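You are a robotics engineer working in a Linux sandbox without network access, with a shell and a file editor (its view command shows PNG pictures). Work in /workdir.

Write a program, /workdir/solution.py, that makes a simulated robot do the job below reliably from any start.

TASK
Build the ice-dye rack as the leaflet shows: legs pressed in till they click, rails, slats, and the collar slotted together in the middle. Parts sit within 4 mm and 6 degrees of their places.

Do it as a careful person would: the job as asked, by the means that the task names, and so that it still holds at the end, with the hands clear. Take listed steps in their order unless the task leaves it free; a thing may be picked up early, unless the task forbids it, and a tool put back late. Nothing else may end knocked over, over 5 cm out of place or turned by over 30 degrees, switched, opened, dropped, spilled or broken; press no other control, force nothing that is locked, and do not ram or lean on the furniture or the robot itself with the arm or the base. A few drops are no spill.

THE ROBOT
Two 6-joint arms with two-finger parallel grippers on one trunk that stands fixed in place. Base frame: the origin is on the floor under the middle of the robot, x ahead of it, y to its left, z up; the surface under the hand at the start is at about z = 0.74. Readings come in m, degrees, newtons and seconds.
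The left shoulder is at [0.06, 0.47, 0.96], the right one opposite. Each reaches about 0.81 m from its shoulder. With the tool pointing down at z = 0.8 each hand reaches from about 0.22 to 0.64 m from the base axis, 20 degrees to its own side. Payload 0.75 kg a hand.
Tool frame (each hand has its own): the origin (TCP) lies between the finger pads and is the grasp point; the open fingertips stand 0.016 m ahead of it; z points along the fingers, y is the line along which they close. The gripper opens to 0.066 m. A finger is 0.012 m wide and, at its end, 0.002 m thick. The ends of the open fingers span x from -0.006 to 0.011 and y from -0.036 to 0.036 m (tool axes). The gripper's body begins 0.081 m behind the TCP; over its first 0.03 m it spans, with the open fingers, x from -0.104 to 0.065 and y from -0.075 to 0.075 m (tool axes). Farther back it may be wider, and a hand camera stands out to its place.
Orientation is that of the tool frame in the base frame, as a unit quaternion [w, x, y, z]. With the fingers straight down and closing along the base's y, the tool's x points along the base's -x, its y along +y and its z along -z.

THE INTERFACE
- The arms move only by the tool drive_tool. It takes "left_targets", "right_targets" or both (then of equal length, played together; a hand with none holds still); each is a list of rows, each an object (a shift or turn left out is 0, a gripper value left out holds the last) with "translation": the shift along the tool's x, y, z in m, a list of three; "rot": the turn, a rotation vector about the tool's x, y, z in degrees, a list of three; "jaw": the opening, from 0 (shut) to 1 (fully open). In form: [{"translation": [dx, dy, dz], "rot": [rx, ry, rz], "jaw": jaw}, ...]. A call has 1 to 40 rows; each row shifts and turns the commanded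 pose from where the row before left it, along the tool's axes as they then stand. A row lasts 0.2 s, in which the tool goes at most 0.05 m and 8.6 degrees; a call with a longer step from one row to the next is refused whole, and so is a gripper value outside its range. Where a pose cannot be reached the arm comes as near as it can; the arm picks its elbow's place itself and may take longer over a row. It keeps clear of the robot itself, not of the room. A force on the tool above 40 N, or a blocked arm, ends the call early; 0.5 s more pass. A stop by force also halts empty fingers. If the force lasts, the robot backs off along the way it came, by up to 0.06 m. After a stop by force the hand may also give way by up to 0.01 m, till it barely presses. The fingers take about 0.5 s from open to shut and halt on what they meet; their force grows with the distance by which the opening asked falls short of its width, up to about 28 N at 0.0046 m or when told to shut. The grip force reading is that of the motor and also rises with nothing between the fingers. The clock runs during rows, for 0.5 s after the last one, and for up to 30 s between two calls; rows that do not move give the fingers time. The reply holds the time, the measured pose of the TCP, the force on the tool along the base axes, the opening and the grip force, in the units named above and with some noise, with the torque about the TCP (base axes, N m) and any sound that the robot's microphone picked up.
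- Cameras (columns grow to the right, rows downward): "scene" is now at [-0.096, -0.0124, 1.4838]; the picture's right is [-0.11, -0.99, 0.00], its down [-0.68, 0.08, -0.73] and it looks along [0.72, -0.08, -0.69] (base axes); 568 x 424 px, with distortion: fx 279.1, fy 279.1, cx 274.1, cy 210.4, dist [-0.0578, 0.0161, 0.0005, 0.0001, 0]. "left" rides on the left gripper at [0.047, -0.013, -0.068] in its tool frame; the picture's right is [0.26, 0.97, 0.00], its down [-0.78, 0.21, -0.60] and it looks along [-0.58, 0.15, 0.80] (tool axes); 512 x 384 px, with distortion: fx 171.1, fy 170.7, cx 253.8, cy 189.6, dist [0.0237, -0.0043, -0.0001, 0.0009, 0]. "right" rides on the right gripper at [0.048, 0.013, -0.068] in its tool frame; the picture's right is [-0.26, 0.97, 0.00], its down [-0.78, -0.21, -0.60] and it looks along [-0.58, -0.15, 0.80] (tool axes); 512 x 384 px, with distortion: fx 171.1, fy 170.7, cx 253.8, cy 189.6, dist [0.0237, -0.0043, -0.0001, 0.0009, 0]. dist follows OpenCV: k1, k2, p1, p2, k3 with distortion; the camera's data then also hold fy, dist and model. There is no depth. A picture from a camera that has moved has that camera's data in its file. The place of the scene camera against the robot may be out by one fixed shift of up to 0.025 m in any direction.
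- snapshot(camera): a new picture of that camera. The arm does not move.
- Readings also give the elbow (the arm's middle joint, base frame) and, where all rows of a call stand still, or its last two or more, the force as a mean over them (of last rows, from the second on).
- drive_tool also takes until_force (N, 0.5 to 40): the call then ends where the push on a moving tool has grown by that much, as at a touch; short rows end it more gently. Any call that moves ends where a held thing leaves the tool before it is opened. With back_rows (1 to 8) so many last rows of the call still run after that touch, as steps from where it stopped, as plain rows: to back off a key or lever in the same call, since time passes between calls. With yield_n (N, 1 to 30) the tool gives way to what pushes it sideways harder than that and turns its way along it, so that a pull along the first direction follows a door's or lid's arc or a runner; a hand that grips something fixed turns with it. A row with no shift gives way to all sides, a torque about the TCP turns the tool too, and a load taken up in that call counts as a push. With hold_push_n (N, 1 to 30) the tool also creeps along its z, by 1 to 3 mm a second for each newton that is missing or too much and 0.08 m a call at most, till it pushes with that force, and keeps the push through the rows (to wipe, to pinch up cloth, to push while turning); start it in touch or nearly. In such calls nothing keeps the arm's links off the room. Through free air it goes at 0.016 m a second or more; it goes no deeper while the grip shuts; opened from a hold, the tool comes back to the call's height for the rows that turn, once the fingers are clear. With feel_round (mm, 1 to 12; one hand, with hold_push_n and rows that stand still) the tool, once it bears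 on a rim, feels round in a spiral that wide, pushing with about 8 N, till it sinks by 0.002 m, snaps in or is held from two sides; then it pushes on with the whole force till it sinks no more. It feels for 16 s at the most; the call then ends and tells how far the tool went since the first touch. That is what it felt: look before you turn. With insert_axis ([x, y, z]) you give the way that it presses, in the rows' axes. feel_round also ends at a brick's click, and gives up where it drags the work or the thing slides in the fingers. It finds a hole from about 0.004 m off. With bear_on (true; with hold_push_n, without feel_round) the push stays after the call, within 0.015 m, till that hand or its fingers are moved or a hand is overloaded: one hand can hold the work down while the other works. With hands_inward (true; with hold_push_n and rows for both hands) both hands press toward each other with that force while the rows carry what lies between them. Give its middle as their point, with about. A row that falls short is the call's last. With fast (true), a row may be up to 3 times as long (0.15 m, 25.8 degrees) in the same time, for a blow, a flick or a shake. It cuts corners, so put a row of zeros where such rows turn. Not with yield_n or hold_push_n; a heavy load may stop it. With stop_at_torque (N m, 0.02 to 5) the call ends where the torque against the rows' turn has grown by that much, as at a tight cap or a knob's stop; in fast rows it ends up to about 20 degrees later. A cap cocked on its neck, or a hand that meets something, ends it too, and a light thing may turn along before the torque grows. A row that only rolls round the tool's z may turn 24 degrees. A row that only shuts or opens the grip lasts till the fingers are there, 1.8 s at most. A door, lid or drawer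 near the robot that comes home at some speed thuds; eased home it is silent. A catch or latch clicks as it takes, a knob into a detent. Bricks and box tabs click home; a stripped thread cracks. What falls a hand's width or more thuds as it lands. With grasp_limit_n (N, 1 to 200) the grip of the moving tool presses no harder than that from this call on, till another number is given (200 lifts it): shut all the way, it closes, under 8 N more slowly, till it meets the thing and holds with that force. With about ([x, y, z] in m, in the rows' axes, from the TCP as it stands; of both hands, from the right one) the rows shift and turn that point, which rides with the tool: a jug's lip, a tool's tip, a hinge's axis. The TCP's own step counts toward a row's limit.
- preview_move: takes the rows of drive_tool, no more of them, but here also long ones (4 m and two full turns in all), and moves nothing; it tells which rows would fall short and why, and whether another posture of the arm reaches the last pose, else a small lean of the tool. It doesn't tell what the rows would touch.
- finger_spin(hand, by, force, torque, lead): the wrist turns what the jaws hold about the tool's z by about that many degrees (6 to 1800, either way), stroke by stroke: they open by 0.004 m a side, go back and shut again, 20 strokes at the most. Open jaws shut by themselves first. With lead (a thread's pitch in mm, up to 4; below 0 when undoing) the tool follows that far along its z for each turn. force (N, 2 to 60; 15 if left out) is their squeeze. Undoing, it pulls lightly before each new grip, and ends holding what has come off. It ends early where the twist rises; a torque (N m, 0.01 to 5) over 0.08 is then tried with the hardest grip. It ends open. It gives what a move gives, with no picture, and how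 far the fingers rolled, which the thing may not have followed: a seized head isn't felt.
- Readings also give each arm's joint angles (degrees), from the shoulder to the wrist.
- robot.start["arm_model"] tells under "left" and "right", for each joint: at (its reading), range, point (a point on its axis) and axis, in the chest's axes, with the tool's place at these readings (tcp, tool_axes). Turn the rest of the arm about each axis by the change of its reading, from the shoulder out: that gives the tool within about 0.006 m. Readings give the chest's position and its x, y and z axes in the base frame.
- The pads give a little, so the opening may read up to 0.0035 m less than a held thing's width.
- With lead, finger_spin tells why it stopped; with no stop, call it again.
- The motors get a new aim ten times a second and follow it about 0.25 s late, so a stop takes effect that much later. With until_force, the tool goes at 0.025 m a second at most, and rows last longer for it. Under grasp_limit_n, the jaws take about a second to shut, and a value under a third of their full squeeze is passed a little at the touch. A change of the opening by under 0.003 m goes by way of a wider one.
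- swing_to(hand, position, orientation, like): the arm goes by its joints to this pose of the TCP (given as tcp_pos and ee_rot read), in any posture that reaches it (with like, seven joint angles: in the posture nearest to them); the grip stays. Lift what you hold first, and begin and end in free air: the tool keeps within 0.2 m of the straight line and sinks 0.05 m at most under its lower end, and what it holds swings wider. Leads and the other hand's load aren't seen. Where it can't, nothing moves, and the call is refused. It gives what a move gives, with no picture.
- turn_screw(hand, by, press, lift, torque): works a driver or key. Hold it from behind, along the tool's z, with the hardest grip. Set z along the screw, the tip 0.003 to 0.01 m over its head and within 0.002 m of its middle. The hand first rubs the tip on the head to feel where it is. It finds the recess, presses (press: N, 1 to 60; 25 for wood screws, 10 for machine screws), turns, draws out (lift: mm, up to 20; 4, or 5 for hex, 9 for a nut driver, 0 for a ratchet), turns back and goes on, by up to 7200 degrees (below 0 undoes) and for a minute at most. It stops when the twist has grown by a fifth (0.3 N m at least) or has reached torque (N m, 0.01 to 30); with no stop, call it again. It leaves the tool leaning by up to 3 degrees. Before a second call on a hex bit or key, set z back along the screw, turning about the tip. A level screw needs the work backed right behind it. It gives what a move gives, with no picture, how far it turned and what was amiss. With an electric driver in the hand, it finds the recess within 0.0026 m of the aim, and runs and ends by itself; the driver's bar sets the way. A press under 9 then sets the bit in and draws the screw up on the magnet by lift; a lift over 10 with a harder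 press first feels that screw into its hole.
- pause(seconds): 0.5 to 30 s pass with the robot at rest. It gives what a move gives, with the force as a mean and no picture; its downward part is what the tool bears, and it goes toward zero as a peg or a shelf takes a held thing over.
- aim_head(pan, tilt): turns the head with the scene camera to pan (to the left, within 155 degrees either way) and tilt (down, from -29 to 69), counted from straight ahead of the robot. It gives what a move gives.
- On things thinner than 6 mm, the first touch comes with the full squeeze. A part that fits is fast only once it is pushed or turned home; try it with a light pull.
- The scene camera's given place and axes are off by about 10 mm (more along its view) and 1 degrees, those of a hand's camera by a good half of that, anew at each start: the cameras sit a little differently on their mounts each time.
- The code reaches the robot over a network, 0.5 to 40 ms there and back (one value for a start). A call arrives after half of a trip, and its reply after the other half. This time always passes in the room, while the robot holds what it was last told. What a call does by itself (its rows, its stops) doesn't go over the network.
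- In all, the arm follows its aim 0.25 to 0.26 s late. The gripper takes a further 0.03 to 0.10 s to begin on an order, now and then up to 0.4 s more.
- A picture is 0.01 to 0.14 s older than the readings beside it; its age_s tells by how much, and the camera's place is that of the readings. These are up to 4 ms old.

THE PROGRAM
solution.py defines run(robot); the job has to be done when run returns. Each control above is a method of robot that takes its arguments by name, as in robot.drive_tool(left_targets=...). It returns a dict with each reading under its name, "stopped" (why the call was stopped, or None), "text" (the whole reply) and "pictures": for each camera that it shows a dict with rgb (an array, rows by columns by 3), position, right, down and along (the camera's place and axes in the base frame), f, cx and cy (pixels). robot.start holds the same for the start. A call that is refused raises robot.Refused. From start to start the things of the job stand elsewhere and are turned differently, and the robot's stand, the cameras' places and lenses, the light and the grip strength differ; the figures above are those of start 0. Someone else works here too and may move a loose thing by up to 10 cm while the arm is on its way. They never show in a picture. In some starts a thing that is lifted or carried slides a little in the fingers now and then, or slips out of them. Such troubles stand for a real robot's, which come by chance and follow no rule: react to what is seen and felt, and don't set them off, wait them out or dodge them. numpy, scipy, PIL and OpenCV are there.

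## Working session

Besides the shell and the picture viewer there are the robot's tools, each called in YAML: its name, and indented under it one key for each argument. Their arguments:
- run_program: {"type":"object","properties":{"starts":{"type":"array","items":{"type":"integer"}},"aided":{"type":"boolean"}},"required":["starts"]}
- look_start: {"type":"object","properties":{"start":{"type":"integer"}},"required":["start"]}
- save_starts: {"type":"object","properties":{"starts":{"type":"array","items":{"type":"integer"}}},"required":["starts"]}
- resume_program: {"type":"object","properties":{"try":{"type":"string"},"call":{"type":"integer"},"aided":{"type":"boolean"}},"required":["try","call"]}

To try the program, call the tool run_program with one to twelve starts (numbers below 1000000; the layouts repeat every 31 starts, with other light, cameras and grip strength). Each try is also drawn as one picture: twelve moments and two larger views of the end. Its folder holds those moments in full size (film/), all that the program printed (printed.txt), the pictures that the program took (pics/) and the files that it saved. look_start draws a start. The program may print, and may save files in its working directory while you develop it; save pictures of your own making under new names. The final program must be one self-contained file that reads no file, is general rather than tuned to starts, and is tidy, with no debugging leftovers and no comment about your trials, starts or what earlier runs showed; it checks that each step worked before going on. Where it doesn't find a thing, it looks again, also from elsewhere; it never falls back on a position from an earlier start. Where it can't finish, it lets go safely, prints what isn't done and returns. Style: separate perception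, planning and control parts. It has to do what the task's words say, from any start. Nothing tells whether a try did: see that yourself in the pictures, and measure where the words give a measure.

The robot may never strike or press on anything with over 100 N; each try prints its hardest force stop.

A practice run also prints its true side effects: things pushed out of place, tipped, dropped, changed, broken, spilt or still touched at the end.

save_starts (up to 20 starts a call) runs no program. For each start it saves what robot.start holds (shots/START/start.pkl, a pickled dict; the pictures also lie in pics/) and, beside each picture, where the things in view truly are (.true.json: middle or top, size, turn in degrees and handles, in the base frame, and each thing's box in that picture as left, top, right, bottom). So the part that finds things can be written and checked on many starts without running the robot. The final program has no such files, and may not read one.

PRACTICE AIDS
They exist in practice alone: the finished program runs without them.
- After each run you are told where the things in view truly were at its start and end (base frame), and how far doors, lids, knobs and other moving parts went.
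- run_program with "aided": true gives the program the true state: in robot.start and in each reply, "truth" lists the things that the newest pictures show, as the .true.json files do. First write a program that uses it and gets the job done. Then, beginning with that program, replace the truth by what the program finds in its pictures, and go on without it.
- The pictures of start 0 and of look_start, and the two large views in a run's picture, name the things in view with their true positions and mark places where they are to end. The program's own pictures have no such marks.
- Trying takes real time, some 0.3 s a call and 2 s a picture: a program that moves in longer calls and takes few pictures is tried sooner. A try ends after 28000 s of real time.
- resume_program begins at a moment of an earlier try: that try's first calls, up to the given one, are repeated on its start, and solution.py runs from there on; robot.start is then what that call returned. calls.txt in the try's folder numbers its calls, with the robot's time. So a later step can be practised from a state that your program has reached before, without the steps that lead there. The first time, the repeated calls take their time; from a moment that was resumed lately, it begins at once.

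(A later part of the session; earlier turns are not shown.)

```bash
cd /workdir && wc -l src/*.py
```

```text
   129 src/a_geom.py
   297 src/b_shapes.py
   111 src/c_kin.py
   231 src/d_view.py
   204 src/e_belief.py
   431 src/f_sight.py
   468 src/g_plan.py
   113 src/h_control.py
   284 src/i_skills.py
   257 src/j_job.py
    50 src/xlib.py
    31 src/xlib2.py
   111 src/z_debug.py
  2717 total
```

```bash
cd /workdir && cat src/h_control.py
```

```text
# ======================================================================================
# Control, part 1: soft joints, with friction fed forward and the rest corrected from the readings
# ======================================================================================
FULL_OPENING = 66.0


class Stopped(Exception):
    """The robot ended a move early."""


class Motion:
    """Drives the hands to true poses. Openings are in mm."""
    LAG_MIDDLE = np.array([0, -0.65, 0.1, 0, -0.1, 0]) * DEG
    LAG_SWING = np.array([0.15, 1.05, 0.35, 0.17, 0.2, 0.17]) * DEG
    STIFFNESS = np.array([43, 265, 227, 10.4, 37, 10.4])

    def __init__(self, robot, belief):
        self.robot, self.belief = robot, belief
        self.sounds, self.pops = [], []
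        self.aim = {hand: read_pose(robot.start, hand) for hand in HANDS}
        self.goal = dict(belief.q)
        self.side = {hand: np.zeros(6) for hand in HANDS}
        self.trim = {hand: np.zeros(6) for hand in HANDS}

    def _rows_to(self, hand, extra=0.0):
        """Rows that take the command to where it brings the joints to their goal, and extra beyond."""
        lag = self.LAG_MIDDLE + self.LAG_SWING * self.side[hand] + self.trim[hand]
        start, end, rows = self.aim[hand], self.belief.arms[hand].forward(self.goal[hand] + lag + extra), []
        span = difference(end, start)
        count = max(1, math.ceil(max(norm(span[:3]) / 0.048, norm(span[3:]) / (8.4 * DEG))))
        for i in range(count):
            reached = blend(start, end, (i + 1) / count)
            step, self.aim[hand] = inv(self.aim[hand]) @ reached, reached
            rows.append({'translation': step[:3, 3].tolist(), 'rot': (rotvec(step[:3, :3]) / DEG).tolist()})
        return rows

    def _rows_along(self, hand, path, pace):
        """Rows through a list of joint readings, at about pace metres a row."""
        arm, rows = self.belief.arms[hand], []
        for q in path:
            poses = [arm.forward(between) for between in np.linspace(self.goal[hand], q, 4)]
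            spans = [difference(b, a) for a, b in zip(poses, poses[1:])]
            count = max(1, math.ceil(3 * max(max(norm(s[:3]) / pace, norm(s[3:]) / (7.5 * DEG)) for s in spans)))
            for between in np.linspace(self.goal[hand], q, count + 1)[1:]:
                self.side[hand] = (self.side[hand] + (between - self.goal[hand]) / (0.5 * DEG)).clip(-1, 1)
                self.goal[hand] = between
                rows += self._rows_to(hand)
        return rows

    def send(self, rows):
        """Plays each hand's rows. After a stop, the command stands where the hand is."""
        count = max(map(len, rows.values()))
        for first in range(0, count, 40):
            targets = {hand + '_targets': (own + [{}] * count)[first:min(count, first + 40)] for hand, own in rows.items()}
            self.reply = reply = self.robot.drive_tool(**targets)
            self.belief.read(reply)
            heard = re.findall(r'\w+', str(reply.get('heard', '')))
            self.sounds += heard
            if 'pop' in heard:
                self.pops.append(min((self.belief.pose(hand)[:3, 3] for hand in rows), key=lambda point: point[2]))
            if reply['stopped']:
                for hand in rows:
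                    self.aim[hand] = read_pose(reply, hand)
                    self._stand(hand)
                raise Stopped(reply['stopped'])

    def _stand(self, hand):
        self.goal[hand], self.side[hand], self.trim[hand] = self.belief.q[hand], np.zeros(6), np.zeros(6)

    def follow(self, paths, opening=None, rest=1, pace=0.04):
        """Takes one hand or both through lists of joint readings."""
        rows = {hand: self._rows_along(hand, path, pace) + [{}] * rest for hand, path in paths.items()}
        if opening is not None:
            for own in rows.values():
                own[len(own) // 2] = dict(own[len(own) // 2], jaw=min(1.0, opening / FULL_OPENING))
        self.send(rows)

    def joints(self, hand, T):
        return self.belief.arms[hand].reading_for(T, self.belief.error(hand))

    def line(self, hand, T, opening=None, rest=0, pace=0.015):
        """A straight move."""
        start = self.belief.arms[hand].true_pose(self.goal[hand], self.belief.error(hand))[0]
        count = max(1, math.ceil(norm(T[:3, 3] - start[:3, 3]) / pace))
        self.follow({hand: [self.joints(hand, blend(start, T, (i + 1) / count)) for i in range(count)]}, opening, rest)

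    def steer(self, hand, T, rest=0):
        """A short move that also makes up for half of what the joints missed of the last one."""
        self.trim[hand] = (self.trim[hand] + 0.5 * (self.goal[hand] - self.belief.q[hand])).clip(-1.2 * DEG, 1.2 * DEG)
        self.line(hand, T, rest=rest)

    def forget_trim(self, hand):
        self.trim[hand] = np.zeros(6)

    def bear(self, hand, force, point):
        """Pushes straight down through a point with about force newtons, until the hand's next move."""
        _, axes, points = self.belief.arms[hand].chain(self.goal[hand] + self.belief.error(hand)[Arm.OFFSETS])
        self.send({hand: self._rows_to(hand, -force * cross(axes, point - points)[:, 2] / self.STIFFNESS) + [{}]})

    def relax(self, hand):
        """Takes the command back to where the hand is, so that it pushes nothing."""
        self._stand(hand)
        self.send({hand: self._rows_to(hand)})

    def grip(self, hand, opening):
        """Sets the fingers and returns the opening that they reach."""
        self.send({hand: [{'jaw': min(1.0, opening / FULL_OPENING)}]})
        return self.belief.gap[hand] / MM

    def rest(self, hand, rows=1):
        self.send({hand: [{}] * rows})
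```

```bash
cd /workdir && cat src/i_skills.py
```

```text
# ======================================================================================
# Control, part 2: taking, handing over, lowering and letting go
# ======================================================================================
def tool_pose(hand, x, y, z, inward=0, pitch=0):
    """A pose on the hand's own side, with the fingers turned inward and pitched forward from straight down."""
    side = 1 if hand == 'left' else -1
    return pose((x, side * y, z), rot(EZ * -side * inward * DEG) @ rot(EY * -pitch * DEG) @ TOOL_DOWN)


def differs(A, B, shift, turn):
    """Whether two poses differ by more than so many mm or degrees."""
    change = difference(A, B)
    return norm(change[:3]) > shift * MM or norm(change[3:]) > turn * DEG


class Approach:
    """A hand's straight way to a goal. tool(level) is its pose level short of the goal; points ride with the tool.

    The soft joints are most exact in small steps that all go one way, so it never steps back.
    """

    def __init__(self, motion, hand, tool, points):
        self.motion, self.hand, self.tool, self.points = motion, hand, tool, points
        self.level = np.inf

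    def _offsets(self):
        goal = self.tool(0)
        return apply(self.motion.belief.pose(self.hand), self.points()) - apply(goal, self.points()), (self.tool(1) - goal)[:3, 3]

    def height(self):
        offsets, up = self._offsets()
        return float((offsets @ up).mean())

    def beside(self):
        offsets, up = self._offsets()
        return float(np.linalg.norm(cross(offsets, up), axis=1).max())

    def jump(self, level, opening=None):
        self.level = level
        self.motion.line(self.hand, self.tool(level), opening, rest=1)

    def creep(self, low, step=3 * MM):
        """Steps on to the level low. Returns False if something holds the hand back."""
        while self.level > low:
            self.level = max(low, min(self.level, self.height()) - step)
            self.motion.steer(self.hand, self.tool(self.level))
            if self.height() > self.level + 6 * MM:
                return False
        return True

    def settle(self, tolerance, tries=3):
        """Steers on the spot till the hand is in line."""
        for _ in range(tries):
            if self.beside() > tolerance:
                self.motion.steer(self.hand, self.tool(min(self.level, self.height())))
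        return self.beside() <= tolerance


class Skills:
    PARKED = (0.40, 0.398, 1.0, 12)
    PUSHES = {'leg': (4, 7, 10, 13, 16, 19), 'rail': (3,), 'slat': (), 'short wall': (2, 4)}

    def __init__(self, belief, eyes, planner, motion):
        self.belief, self.eyes, self.planner, self.motion = belief, eyes, planner, motion
        self.grasp = None

    # ---- moving --------------------------------------------------------------------
    def travel(self, hand, T, opening=None, rest=1):
        self.motion.forget_trim(hand)
        self.motion.follow({hand: self.planner.route(hand, self.motion.joints(hand, T))}, opening, rest)

    def park(self, *hands):
        for hand in sorted(hands, key=lambda hand: -self.belief.pose(hand)[2, 3]):
            T = tool_pose(hand, *self.PARKED)
            if differs(self.belief.pose(hand), T, 40, 25):
                self.travel(hand, T, rest=0)

    def visit(self, hand, T):
        """Takes an open hand to a place to look from."""
        self.park(OTHER[hand])
        self.travel(hand, T, FULL_OPENING, rest=2)

    def lift(self, hand, height, pace=0.015):
        self.motion.forget_trim(hand)
        self.motion.line(hand, shifted(self.belief.pose(hand), EZ * height), pace=pace)

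    def recover(self):
        """After a stop: sees what is still held, frees the other fingers, and lifts low hands clear."""
        belief = self.belief
        self.motion.rest(HANDS[0], 3)
        part = belief.held()
        holder = part.parent if part and self.still_held(part) else None
        for hand in sorted(HANDS, key=lambda hand: hand == holder):
            if hand != holder:
                self.motion.grip(hand, belief.gap[hand] / MM + 12)
            if belief.pose(hand)[2, 3] < 0.93:
                self.lift(hand, 0.06)

    # ---- taking --------------------------------------------------------------------
    def take(self, part, way):
        """Closes a hand on the part, looking twice on the way. Fails if the part isn't as the plan had it."""
        belief, motion, hand = self.belief, self.motion, way.hand
        planned = belief.pose(part)

        def tool(gap):
            return way.backed_off(belief.pose(part), gap)

        def as_planned():
            self.eyes.look(hand, part)
            return not part.lost and not differs(belief.pose(part), planned, 12, 10)

        wide = next((o for o in (FULL_OPENING, 48) if o > way.opening and self.planner.room(tool(0.06), o, part) > 8 * MM), way.opening)
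        self.travel(hand, tool(0.07), wide)
        if not as_planned():
            return False
        approach = Approach(motion, hand, tool, lambda: [EZ * 0.012])
        approach.jump(0.026, way.opening)
        if as_planned():
            approach.creep(0.014, 6 * MM)
            approach.settle((way.opening - way.grasp.width) * MM / 5)
            approach.creep(0, 5 * MM)
            if abs(approach.height()) < 4.5 * MM and approach.beside() < 4.5 * MM:
                excess = motion.grip(hand, 0) - way.grasp.width
                if -5 < excess < 2:
                    return True
                motion.grip(hand, way.opening)
                if excess < 0 and part.parent not in HANDS:
                    belief.mislay(part)
            belief.loosen(part, belief.wander(part))
            self.planner.mishaps[part, way.grasp] += 0.7
        motion.forget_trim(hand)
        motion.line(hand, way.backed_off(planned, 0.07))
        return False

    def hold(self, part, way):
        """The closed fingers centre and square the part; along them it stays as it was."""
        belief, grasp = self.belief, way.grasp
        change = difference(inv(belief.pose(way.hand)) @ way.backed_off(belief.pose(part), 0), np.eye(4))
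        local = nudged(np.eye(4), change * (1, 0, 1, 0, 1, 0)) @ inv(way.symmetry @ grasp.T)
        arm, unsure = lever(local[:3, 3]), 1 if grasp.start is grasp.T else 2.5
        doubt = spread(np.array([1.0, 0.2, unsure]), np.array([0.5, 1.5 * unsure, 0.3]))
        belief.put(part, local, arm @ doubt @ arm.T, way.hand)
        part.seat = None
        self.grasp = Grasp(inv(local), way.symmetry[:3, :3] @ grasp.approach, grasp.width, slacks=grasp.slacks)

    def holding(self, part):
        """The held part as a source for the planner."""
        self.grasp.T = self.grasp.start = inv(part.local)
        return [Held(part.parent, self.grasp)]

    def still_held(self, part):
        """Whether the fingers still stand on the part; if not, it counts as lost below the hand."""
        if part.parent in HANDS and self.belief.gap[part.parent] / MM < self.grasp.width - 5:
            self.belief.mislay(part)
        return part.parent in HANDS

    def pick_up(self, part, way):
        self.park(OTHER[way.hand])
        if not self.take(part, way):
            return False
        self.hold(part, way)
        self.lift(way.hand, 0.06, pace=0.012)
        return self.still_held(part)

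    def hand_over(self, part, plan):
        belief, motion, giver, grasp = self.belief, self.motion, part.parent, self.grasp
        self.travel(giver, plan.meeting @ inv(part.local))
        motion.steer(giver, plan.meeting @ inv(part.local), rest=2)
        belief.loosen(part, 0.1 * belief.wander(part))
        self.eyes.look(giver, part)
        if self.still_held(part) and self.take(part, plan.taker):
            away = -belief.pose(part)[:3, :3] @ grasp.approach
            self.hold(part, plan.taker)
            motion.grip(giver, grasp.width + grasp.slacks[0][0])
            motion.forget_trim(giver)
            motion.line(giver, shifted(belief.pose(giver), away * 0.06))
            self.park(giver)
        else:
            self.planner.mishaps[part, plan.taker.grasp] += 0.3
            self.park(plan.taker.hand)

    def drag_pan(self, plan):
        """Pinches the pan's rim and slides the pan over the board."""
        belief, motion, pan, hand = self.belief, self.motion, self.belief.pan, plan.pick.hand
        self.park(OTHER[hand])
        if not self.take(pan, plan.pick):
            return
        start, way = belief.pose(hand), (plan.seat.T - belief.pose(pan))[:3, 3] * (1, 1, 0)
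        with contextlib.suppress(Stopped):
            motion.line(hand, shifted(start, way + EZ * MM), pace=0.006, rest=1)
        motion.relax(hand)
        belief.shift(pan, shifted(belief.pose(pan), (belief.pose(hand) - start)[:3, 3] * (1, 1, 0)))
        belief.loosen(pan, belief.wander(pan))
        motion.grip(hand, plan.pick.opening)
        self.lift(hand, 0.09)

    # ---- placing -------------------------------------------------------------------
    def lower(self, part, way, seat, offset):
        """Lines the part up over its seat and lets it down. If it doesn't get home, it is lifted clear again."""
        belief, motion, hand = self.belief, self.motion, way.hand

        def tool(height):
            return nudged(self.planner.goal(seat) @ way.symmetry, offset + np.r_[EZ * height, 0, 0, 0]) @ inv(part.local)

        hover = tool(seat.entry + 0.045)
        self.travel(hand, hover)
        belief.loosen(part, 0.1 * belief.wander(part))
        self.eyes.look(hand, belief.pan, part)
        if not self.still_held(part) or belief.pan.lost or differs(tool(seat.entry + 0.045), hover, 25, 8):
            return False
        approach = Approach(motion, hand, tool, lambda: apply(part.local, part.shape.corners))
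        approach.jump(seat.entry + 0.018)
        if not seat.base:
            approach.creep(0, 6 * MM)
            return self.still_held(part)
        self.eyes.look(hand, belief.pan)
        motion.sounds.clear()
        with contextlib.suppress(Stopped):
            if (self.fit if seat.entry else self.stand)(part, seat, approach):
                return self.still_held(part)
        motion.relax(hand)
        self.lift(hand, seat.entry + 0.015 - approach.height(), pace=0.008)
        return False

    def stand(self, part, seat, approach):
        """Brings a part that nothing guides to just above its place; a few times over, if it comes out beside it."""
        for tolerance in np.array([0.9, 1.1, 1.3, 2.0]) * MM:
            free = approach.creep(4 * MM)
            approach.settle(tolerance, 2)
            if not free or not approach.creep(1.5 * MM) or approach.beside() < tolerance:
                break
            if tolerance < 2 * MM:
                approach.jump(0.016)
        return approach.height() < 4 * MM and approach.beside() < 2.5 * MM

    def fit(self, part, seat, approach):
        """Lets a part down till it is guided, then home, with a push where that is needed. Returns whether it is home."""
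        motion = self.motion

        def home(slack):
            return 'snap' in motion.sounds if part.kind == 'leg' else approach.height() < slack

        if approach.creep(seat.entry + 3 * MM):
            approach.settle(1.3 * MM)
            if approach.creep(seat.guided) and approach.creep(max(0, seat.guided - 6 * MM)):
                approach.jump(-2 * MM)
        for force in self.PUSHES[part.kind]:
            if home(1.2 * MM) or (force > 7 and approach.height() > seat.guided):
                break
            motion.bear(part.parent, force, self.belief.pose(part)[:3, 3])
        if home(seat.guided * 0.5 + 3 * MM):
            motion.relax(part.parent)
            return True
        return False

    def release(self, part, way, seat):
        """Lets go, draws the hand up, and looks whether the part has settled where it should."""
        belief, motion, hand = self.belief, self.motion, way.hand
        belief.attach(part, seat.base)
        belief.loosen(part, 0.1 * belief.wander(part))
        belief.loosen(belief.pan, 0.02 * belief.wander(belief.pan))
        if seat.base:
            belief.pin(part, seat.base, seat.nearest(part.local), seat.grip())
        motion.grip(hand, way.opening)
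        self.lift(hand, 0.06)
        motion.follow({hand: []}, FULL_OPENING, rest=2)
        return self.eyes.look(hand, belief.pan, part)

    def let_go(self, part):
        """The last resort for a part with no place to go: it is lowered where the hand parks, and let go of."""
        hand = part.parent
        self.park(hand)
        bodies = (part.shape, part.local), (make_gripper(66), np.eye(4))
        with contextlib.suppress(Stopped):
            for _ in range(20):
                gap = min(self.planner.gap_to_things(shape, self.belief.pose(hand) @ T, [], 0.06) for shape, T in bodies)
                if gap < 0.012:
                    break
                self.lift(hand, 0.008 - gap)
        self.motion.grip(hand, FULL_OPENING)
        self.belief.mislay(part)
        self.lift(hand, 0.08)
```

```bash
cd /workdir && cat src/j_job.py
```

```text
# ======================================================================================
# The job
# ======================================================================================
class Builder:
    """Does one move at a time, each chosen from what is known to be done so far."""
    SURVEY = [(0.34, 0.30, 0.96, 0, 0), (0.50, 0.31, 0.94, 0, 15), (0.44, 0.08, 0.94, 20, 15)]
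    TABLE_POINTS = [(0.32, 0.0), (0.33, -0.3), (0.5, -0.5), (0.68, -0.32), (0.5, -0.25), (0.66, 0.0), (0.48, 0.0),
                    (0.33, 0.3), (0.5, 0.25), (0.68, 0.3), (0.5, 0.45)]
    TOLERANCE = {'rail': 2.5, 'slat': 2.8, 'long wall': 1.8, 'short wall': 3.0}
    MOVES, SEARCHES = 90, 3

    def __init__(self, robot):
        self.robot, self.belief = robot, Belief(robot.start)
        self.eyes, self.planner, self.motion = Eyes(robot, self.belief), Planner(self.belief), Motion(robot, self.belief)
        self.skills = Skills(self.belief, self.eyes, self.planner, self.motion)
        self.seats = leaflet_seats(self.belief.pan)
        self.rng = np.random.default_rng(0)
        self.surveyed = self.reviewed = self.pan_goal = None
        self.vain_searches = self.pan_moves = 0
        self.redone = collections.Counter()

    def build(self):
        for _ in range(self.MOVES):
            try:
                if not self.next_move():
                    return
            except Stopped:
                with contextlib.suppress(Stopped):
                    self.skills.recover()

    def next_move(self):
        """Does the next thing that is due. Returns False when nothing is left that can be done."""
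        belief, seats = self.belief, self.open_seats()
        step = seats[0].step if seats else None
        doubtful = [part for part in belief.parts if part.seat and not self.in_place(part, part.seat, 2.0)]
        if not self.surveyed:
            self.survey()
        elif belief.held():
            self.put_down(belief.held())
        elif self.motion.pops:
            self.unclick(self.motion.pops.pop())
        elif doubtful:
            self.confirm(doubtful[0], doubtful[0].seat, 2.0)
        elif belief.board.lost or any(part.lost and part.local is not None for part in belief.parts) or belief.pan.lost:
            return self.search()
        elif self.reviewed != (step,) and step != self.seats[0].step:
            self.review(step)
        elif seats:
            return self.arrange_pan() or self.clear_rack(seats[0]) or self.fill([s for s in seats if s.step == step]) or self.rethink()
        else:
            return False
        return True

    def open_seats(self):
        taken = [part.seat for part in self.belief.parts]
        return [seat for seat in self.seats if seat not in taken]

    # ---- finding the parts ---------------------------------------------------------
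    def survey(self):
        """A look from the head, then closer ones from both hands, which also show how each arm is off."""
        motion, eyes = self.motion, self.eyes
        self.robot.aim_head(pan=0, tilt=50)
        self.skills.park(*HANDS)
        eyes.sweep('scene', COUNTS)
        for place in self.SURVEY:
            for group in [HANDS] if place[1] > 0.2 else [HANDS[:1], HANDS[1:]]:
                goals = {hand: tool_pose(hand, *(place if hand in group else Skills.PARKED)) for hand in HANDS}
                motion.follow({hand: [motion.joints(hand, T)] for hand, T in goals.items()}, FULL_OPENING, rest=2)
                for hand, data in [(hand, eyes.shoot(hand)) for hand in group]:
                    eyes.study(hand, data, self.belief.parts, list(COUNTS)[1:])
        self.surveyed = True
        self.search()

    def search(self):
        """Looks for missing parts where they were last seen, from the head, and then all over the table."""
        belief = self.belief
        last_seen = [belief.pose(part)[:3, 3] for part in belief.parts[1:] if part.lost and part.local is not None]
        for point in last_seen + [None] + last_seen + [np.array([x, y, BOARD_TOP]) for x, y in self.TABLE_POINTS]:
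            if not belief.missing():
                break
            if point is None:
                self.skills.park(*HANDS)
                self.eyes.sweep('scene', belief.missing())
            else:
                views = list(itertools.islice(self.planner.viewpoints(point, 0.24), 3))
                for hand, T in views and [views[self.rng.integers(len(views)) if self.vain_searches else 0]]:
                    self.skills.visit(hand, T)
                    self.eyes.sweep(hand, belief.missing())
        for part in belief.parts[2:]:
            if part.lost:
                belief.forget(part)
        self.vain_searches += bool(belief.missing())
        self.reviewed = None
        return not (belief.pan.lost or belief.board.lost) or self.vain_searches < self.SEARCHES

    def rethink(self):
        """With no move at hand, looks at everything afresh and allows for moving the pan again."""
        self.vain_searches += 1
        if self.vain_searches > self.SEARCHES:
            return False
        for part in self.belief.loose(self.open_seats()[0].kind):
            self.belief.loosen(part, self.belief.wander(part))
            self.inspect(part)
        self.pan_moves = 0
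        return self.search()

    # ---- checking ------------------------------------------------------------------
    def in_place(self, part, seat, grace=0.0):
        """Whether a part is believed to sit in its seat. A leg has clicked, which is proof enough.

        The mark is well inside the 4 mm allowed; it comes nearer to them for a seat that has been done over.
        """
        if part.kind == 'leg':
            return True
        shift, turn = self.planner.off_seat(part, seat)
        allowed = min(3.6, self.TOLERANCE[part.kind] + grace + 0.4 * self.redone[seat])
        return not part.lost and shift < allowed * MM and turn < 4.5 * DEG

    def unclick(self, point):
        """A pop was heard with a hand at point: the nearest leg no longer counts as pressed in."""
        legs = [leg for leg in self.belief.of_kind('leg') if leg.seat]
        for leg in sorted(legs, key=lambda leg: norm(self.belief.pose(leg)[:3, 3] - point))[:1]:
            leg.seat = None
            self.belief.attach(leg, None)
            self.belief.loosen(leg, self.belief.wander(leg))
            self.inspect(leg)

    def inspect(self, part):
        """Looks at a part from up to three sides, till it shows well."""
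        for hand, T in itertools.islice(self.planner.viewpoints(self.belief.pose(part)[:3, 3], 0.2), 3):
            self.skills.visit(hand, T)
            match = self.eyes.sweep(hand).matches.get(part)
            if match and match.good and match.seen > 0.35:
                return

    def confirm(self, part, seat, grace):
        """Takes a second look at a part that seems to be off its seat, and counts it as loose if it is."""
        self.belief.loosen(part, 0.05 * self.belief.wander(part))
        self.inspect(part)
        if self.in_place(part, seat, grace):
            part.seat = seat
        else:
            part.seat = None
            self.redone[seat] += 1
            self.belief.attach(part, None)

    def review(self, step):
        """Looks the rack over from two sides before the next step is begun."""
        belief = self.belief
        built = [part for part in belief.parts if part.seat]
        for part in built:
            if part.kind != 'leg':
                belief.loosen(part, 0.01 * belief.wander(part))
        top = max(belief.pose(part)[2, 3] for part in built)
        for hand, T in itertools.islice(self.planner.viewpoints(np.r_[belief.pose(belief.pan)[:2, 3], top], 0.21), 2):
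            self.skills.visit(hand, T)
            self.eyes.sweep(hand)
        self.reviewed = (step,)

    # ---- building ------------------------------------------------------------------
    def arrange_pan(self):
        """Brings the pan within easy reach, first clearing its way. Returns whether that took a move."""
        belief, planner, pan = self.belief, self.planner, self.belief.pan
        if self.pan_moves == 0:
            self.pan_goal = planner.pan_place(self.open_seats())
        self.pan_moves += 1
        if self.pan_goal is not None and self.pan_moves < 12 and differs(belief.pose(pan), self.pan_goal, 14, 180):
            lane = np.vstack([apply(T, pan.shape.corners) for T in (belief.pose(pan), self.pan_goal)])
            for part in planner.in_the_way(self.pan_goal):
                if self.move(planner.aside(part, planner.spots(part), belief.pose(part)[:2, 3], [lane])):
                    return True
            plan = planner.direct(pan, planner.spots(pan), Seat('pan', self.pan_goal))
            if plan.pick:
                self.skills.drag_pan(plan)
                self.inspect(pan)
                return True
        self.pan_goal = None
        return False

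    def clear_rack(self, seat):
        """Sets aside the topmost thing on the rack that isn't due yet. Returns whether there was one."""
        belief, planner = self.belief, self.planner
        early = [part for part in belief.things() if part.seat and part.seat.step > seat.step]
        early += [part for part in belief.loose() if part.kind != seat.kind and planner.over_pan(part)]
        early.sort(key=lambda part: (-belief.pose(part)[2, 3] - 0.01 * (part.kind == 'short wall')))
        return any(self.move(planner.aside(part, planner.spots(part), belief.pose(part)[:2, 3])) for part in early)

    def fill(self, seats):
        """Fills one of the seats: with a part that lies on the rack if there is one, else the farthest seat first."""
        belief, planner = self.belief, self.planner
        loose = belief.loose(seats[0].kind)
        for parts, order in (([part for part in loose if planner.over_pan(part)], 1), (loose, -1)):
            if parts:
                middle = np.mean([belief.pose(part)[:3, 3] for part in parts], 0)
                for seat in sorted(seats, key=lambda seat: order * norm(planner.goal(seat)[:3, 3] - middle)):
                    if self.move(planner.choose(parts, seat)):
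                        return True
        return False

    def move(self, plan):
        """Carries a plan out as far as it goes. Returns False if there is no plan."""
        if plan.pick:
            self.planner.mishaps[plan.part, plan.pick.grasp] += 0.15
            if self.skills.pick_up(plan.part, plan.pick):
                self.deliver(plan.part, plan.seat)
        return bool(plan.pick)

    def deliver(self, part, seat):
        """Takes the held part to a seat, by way of the other hand if need be, and lets go of it there."""
        skills, misses = self.skills, 0
        for _ in range(7):
            plan = self.planner.transfer(part, skills.holding(part), seat) if skills.still_held(part) else NO_PLAN
            if not plan.pick or self.belief.pan.lost and seat.base:
                return
            if plan.taker:
                skills.hand_over(part, plan)
                continue
            offset = self.rng.normal(size=6) * (MM, MM, 0, 0, 0, 0.4 * DEG) * (misses > 1)
            if skills.lower(part, plan.place, seat, offset):
                view = skills.release(part, plan.place, seat)
                return self.accept(part, seat, view.matches.get(part)) if seat.base else None
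            misses += 1

    def accept(self, part, seat, match):
        """Counts a part that was just let go of as seated, if it is seen to be."""
        if part.kind == 'leg' or (match and match.good and self.in_place(part, seat)):
            part.seat, part.lost = seat, False
        else:
            self.confirm(part, seat, 0.4)
        if not self.open_seats():
            self.reviewed = None

    def put_down(self, part):
        """Sets a held part down on a free place."""
        plan = self.planner.aside(part, self.skills.holding(part), self.belief.pose(part)[:2, 3])
        if plan.pick:
            self.deliver(part, plan.seat)
        if self.belief.held():
            self.skills.let_go(part)

    def finish(self):
        """Lets go, takes the hands clear, and says what isn't done."""
        with contextlib.suppress(Stopped):
            if self.belief.held():
                self.put_down(self.belief.held())
            self.skills.park(*HANDS)
        undone = collections.Counter(seat.kind for seat in self.open_seats())
        print('Not done: ' + ', '.join(f'{count} x {kind}' for kind, count in undone.items()) if undone else 'The rack is built.')


def run(robot):
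    builder = Builder(robot)
    with contextlib.suppress(robot.Refused):
        builder.build()
    builder.finish()
```

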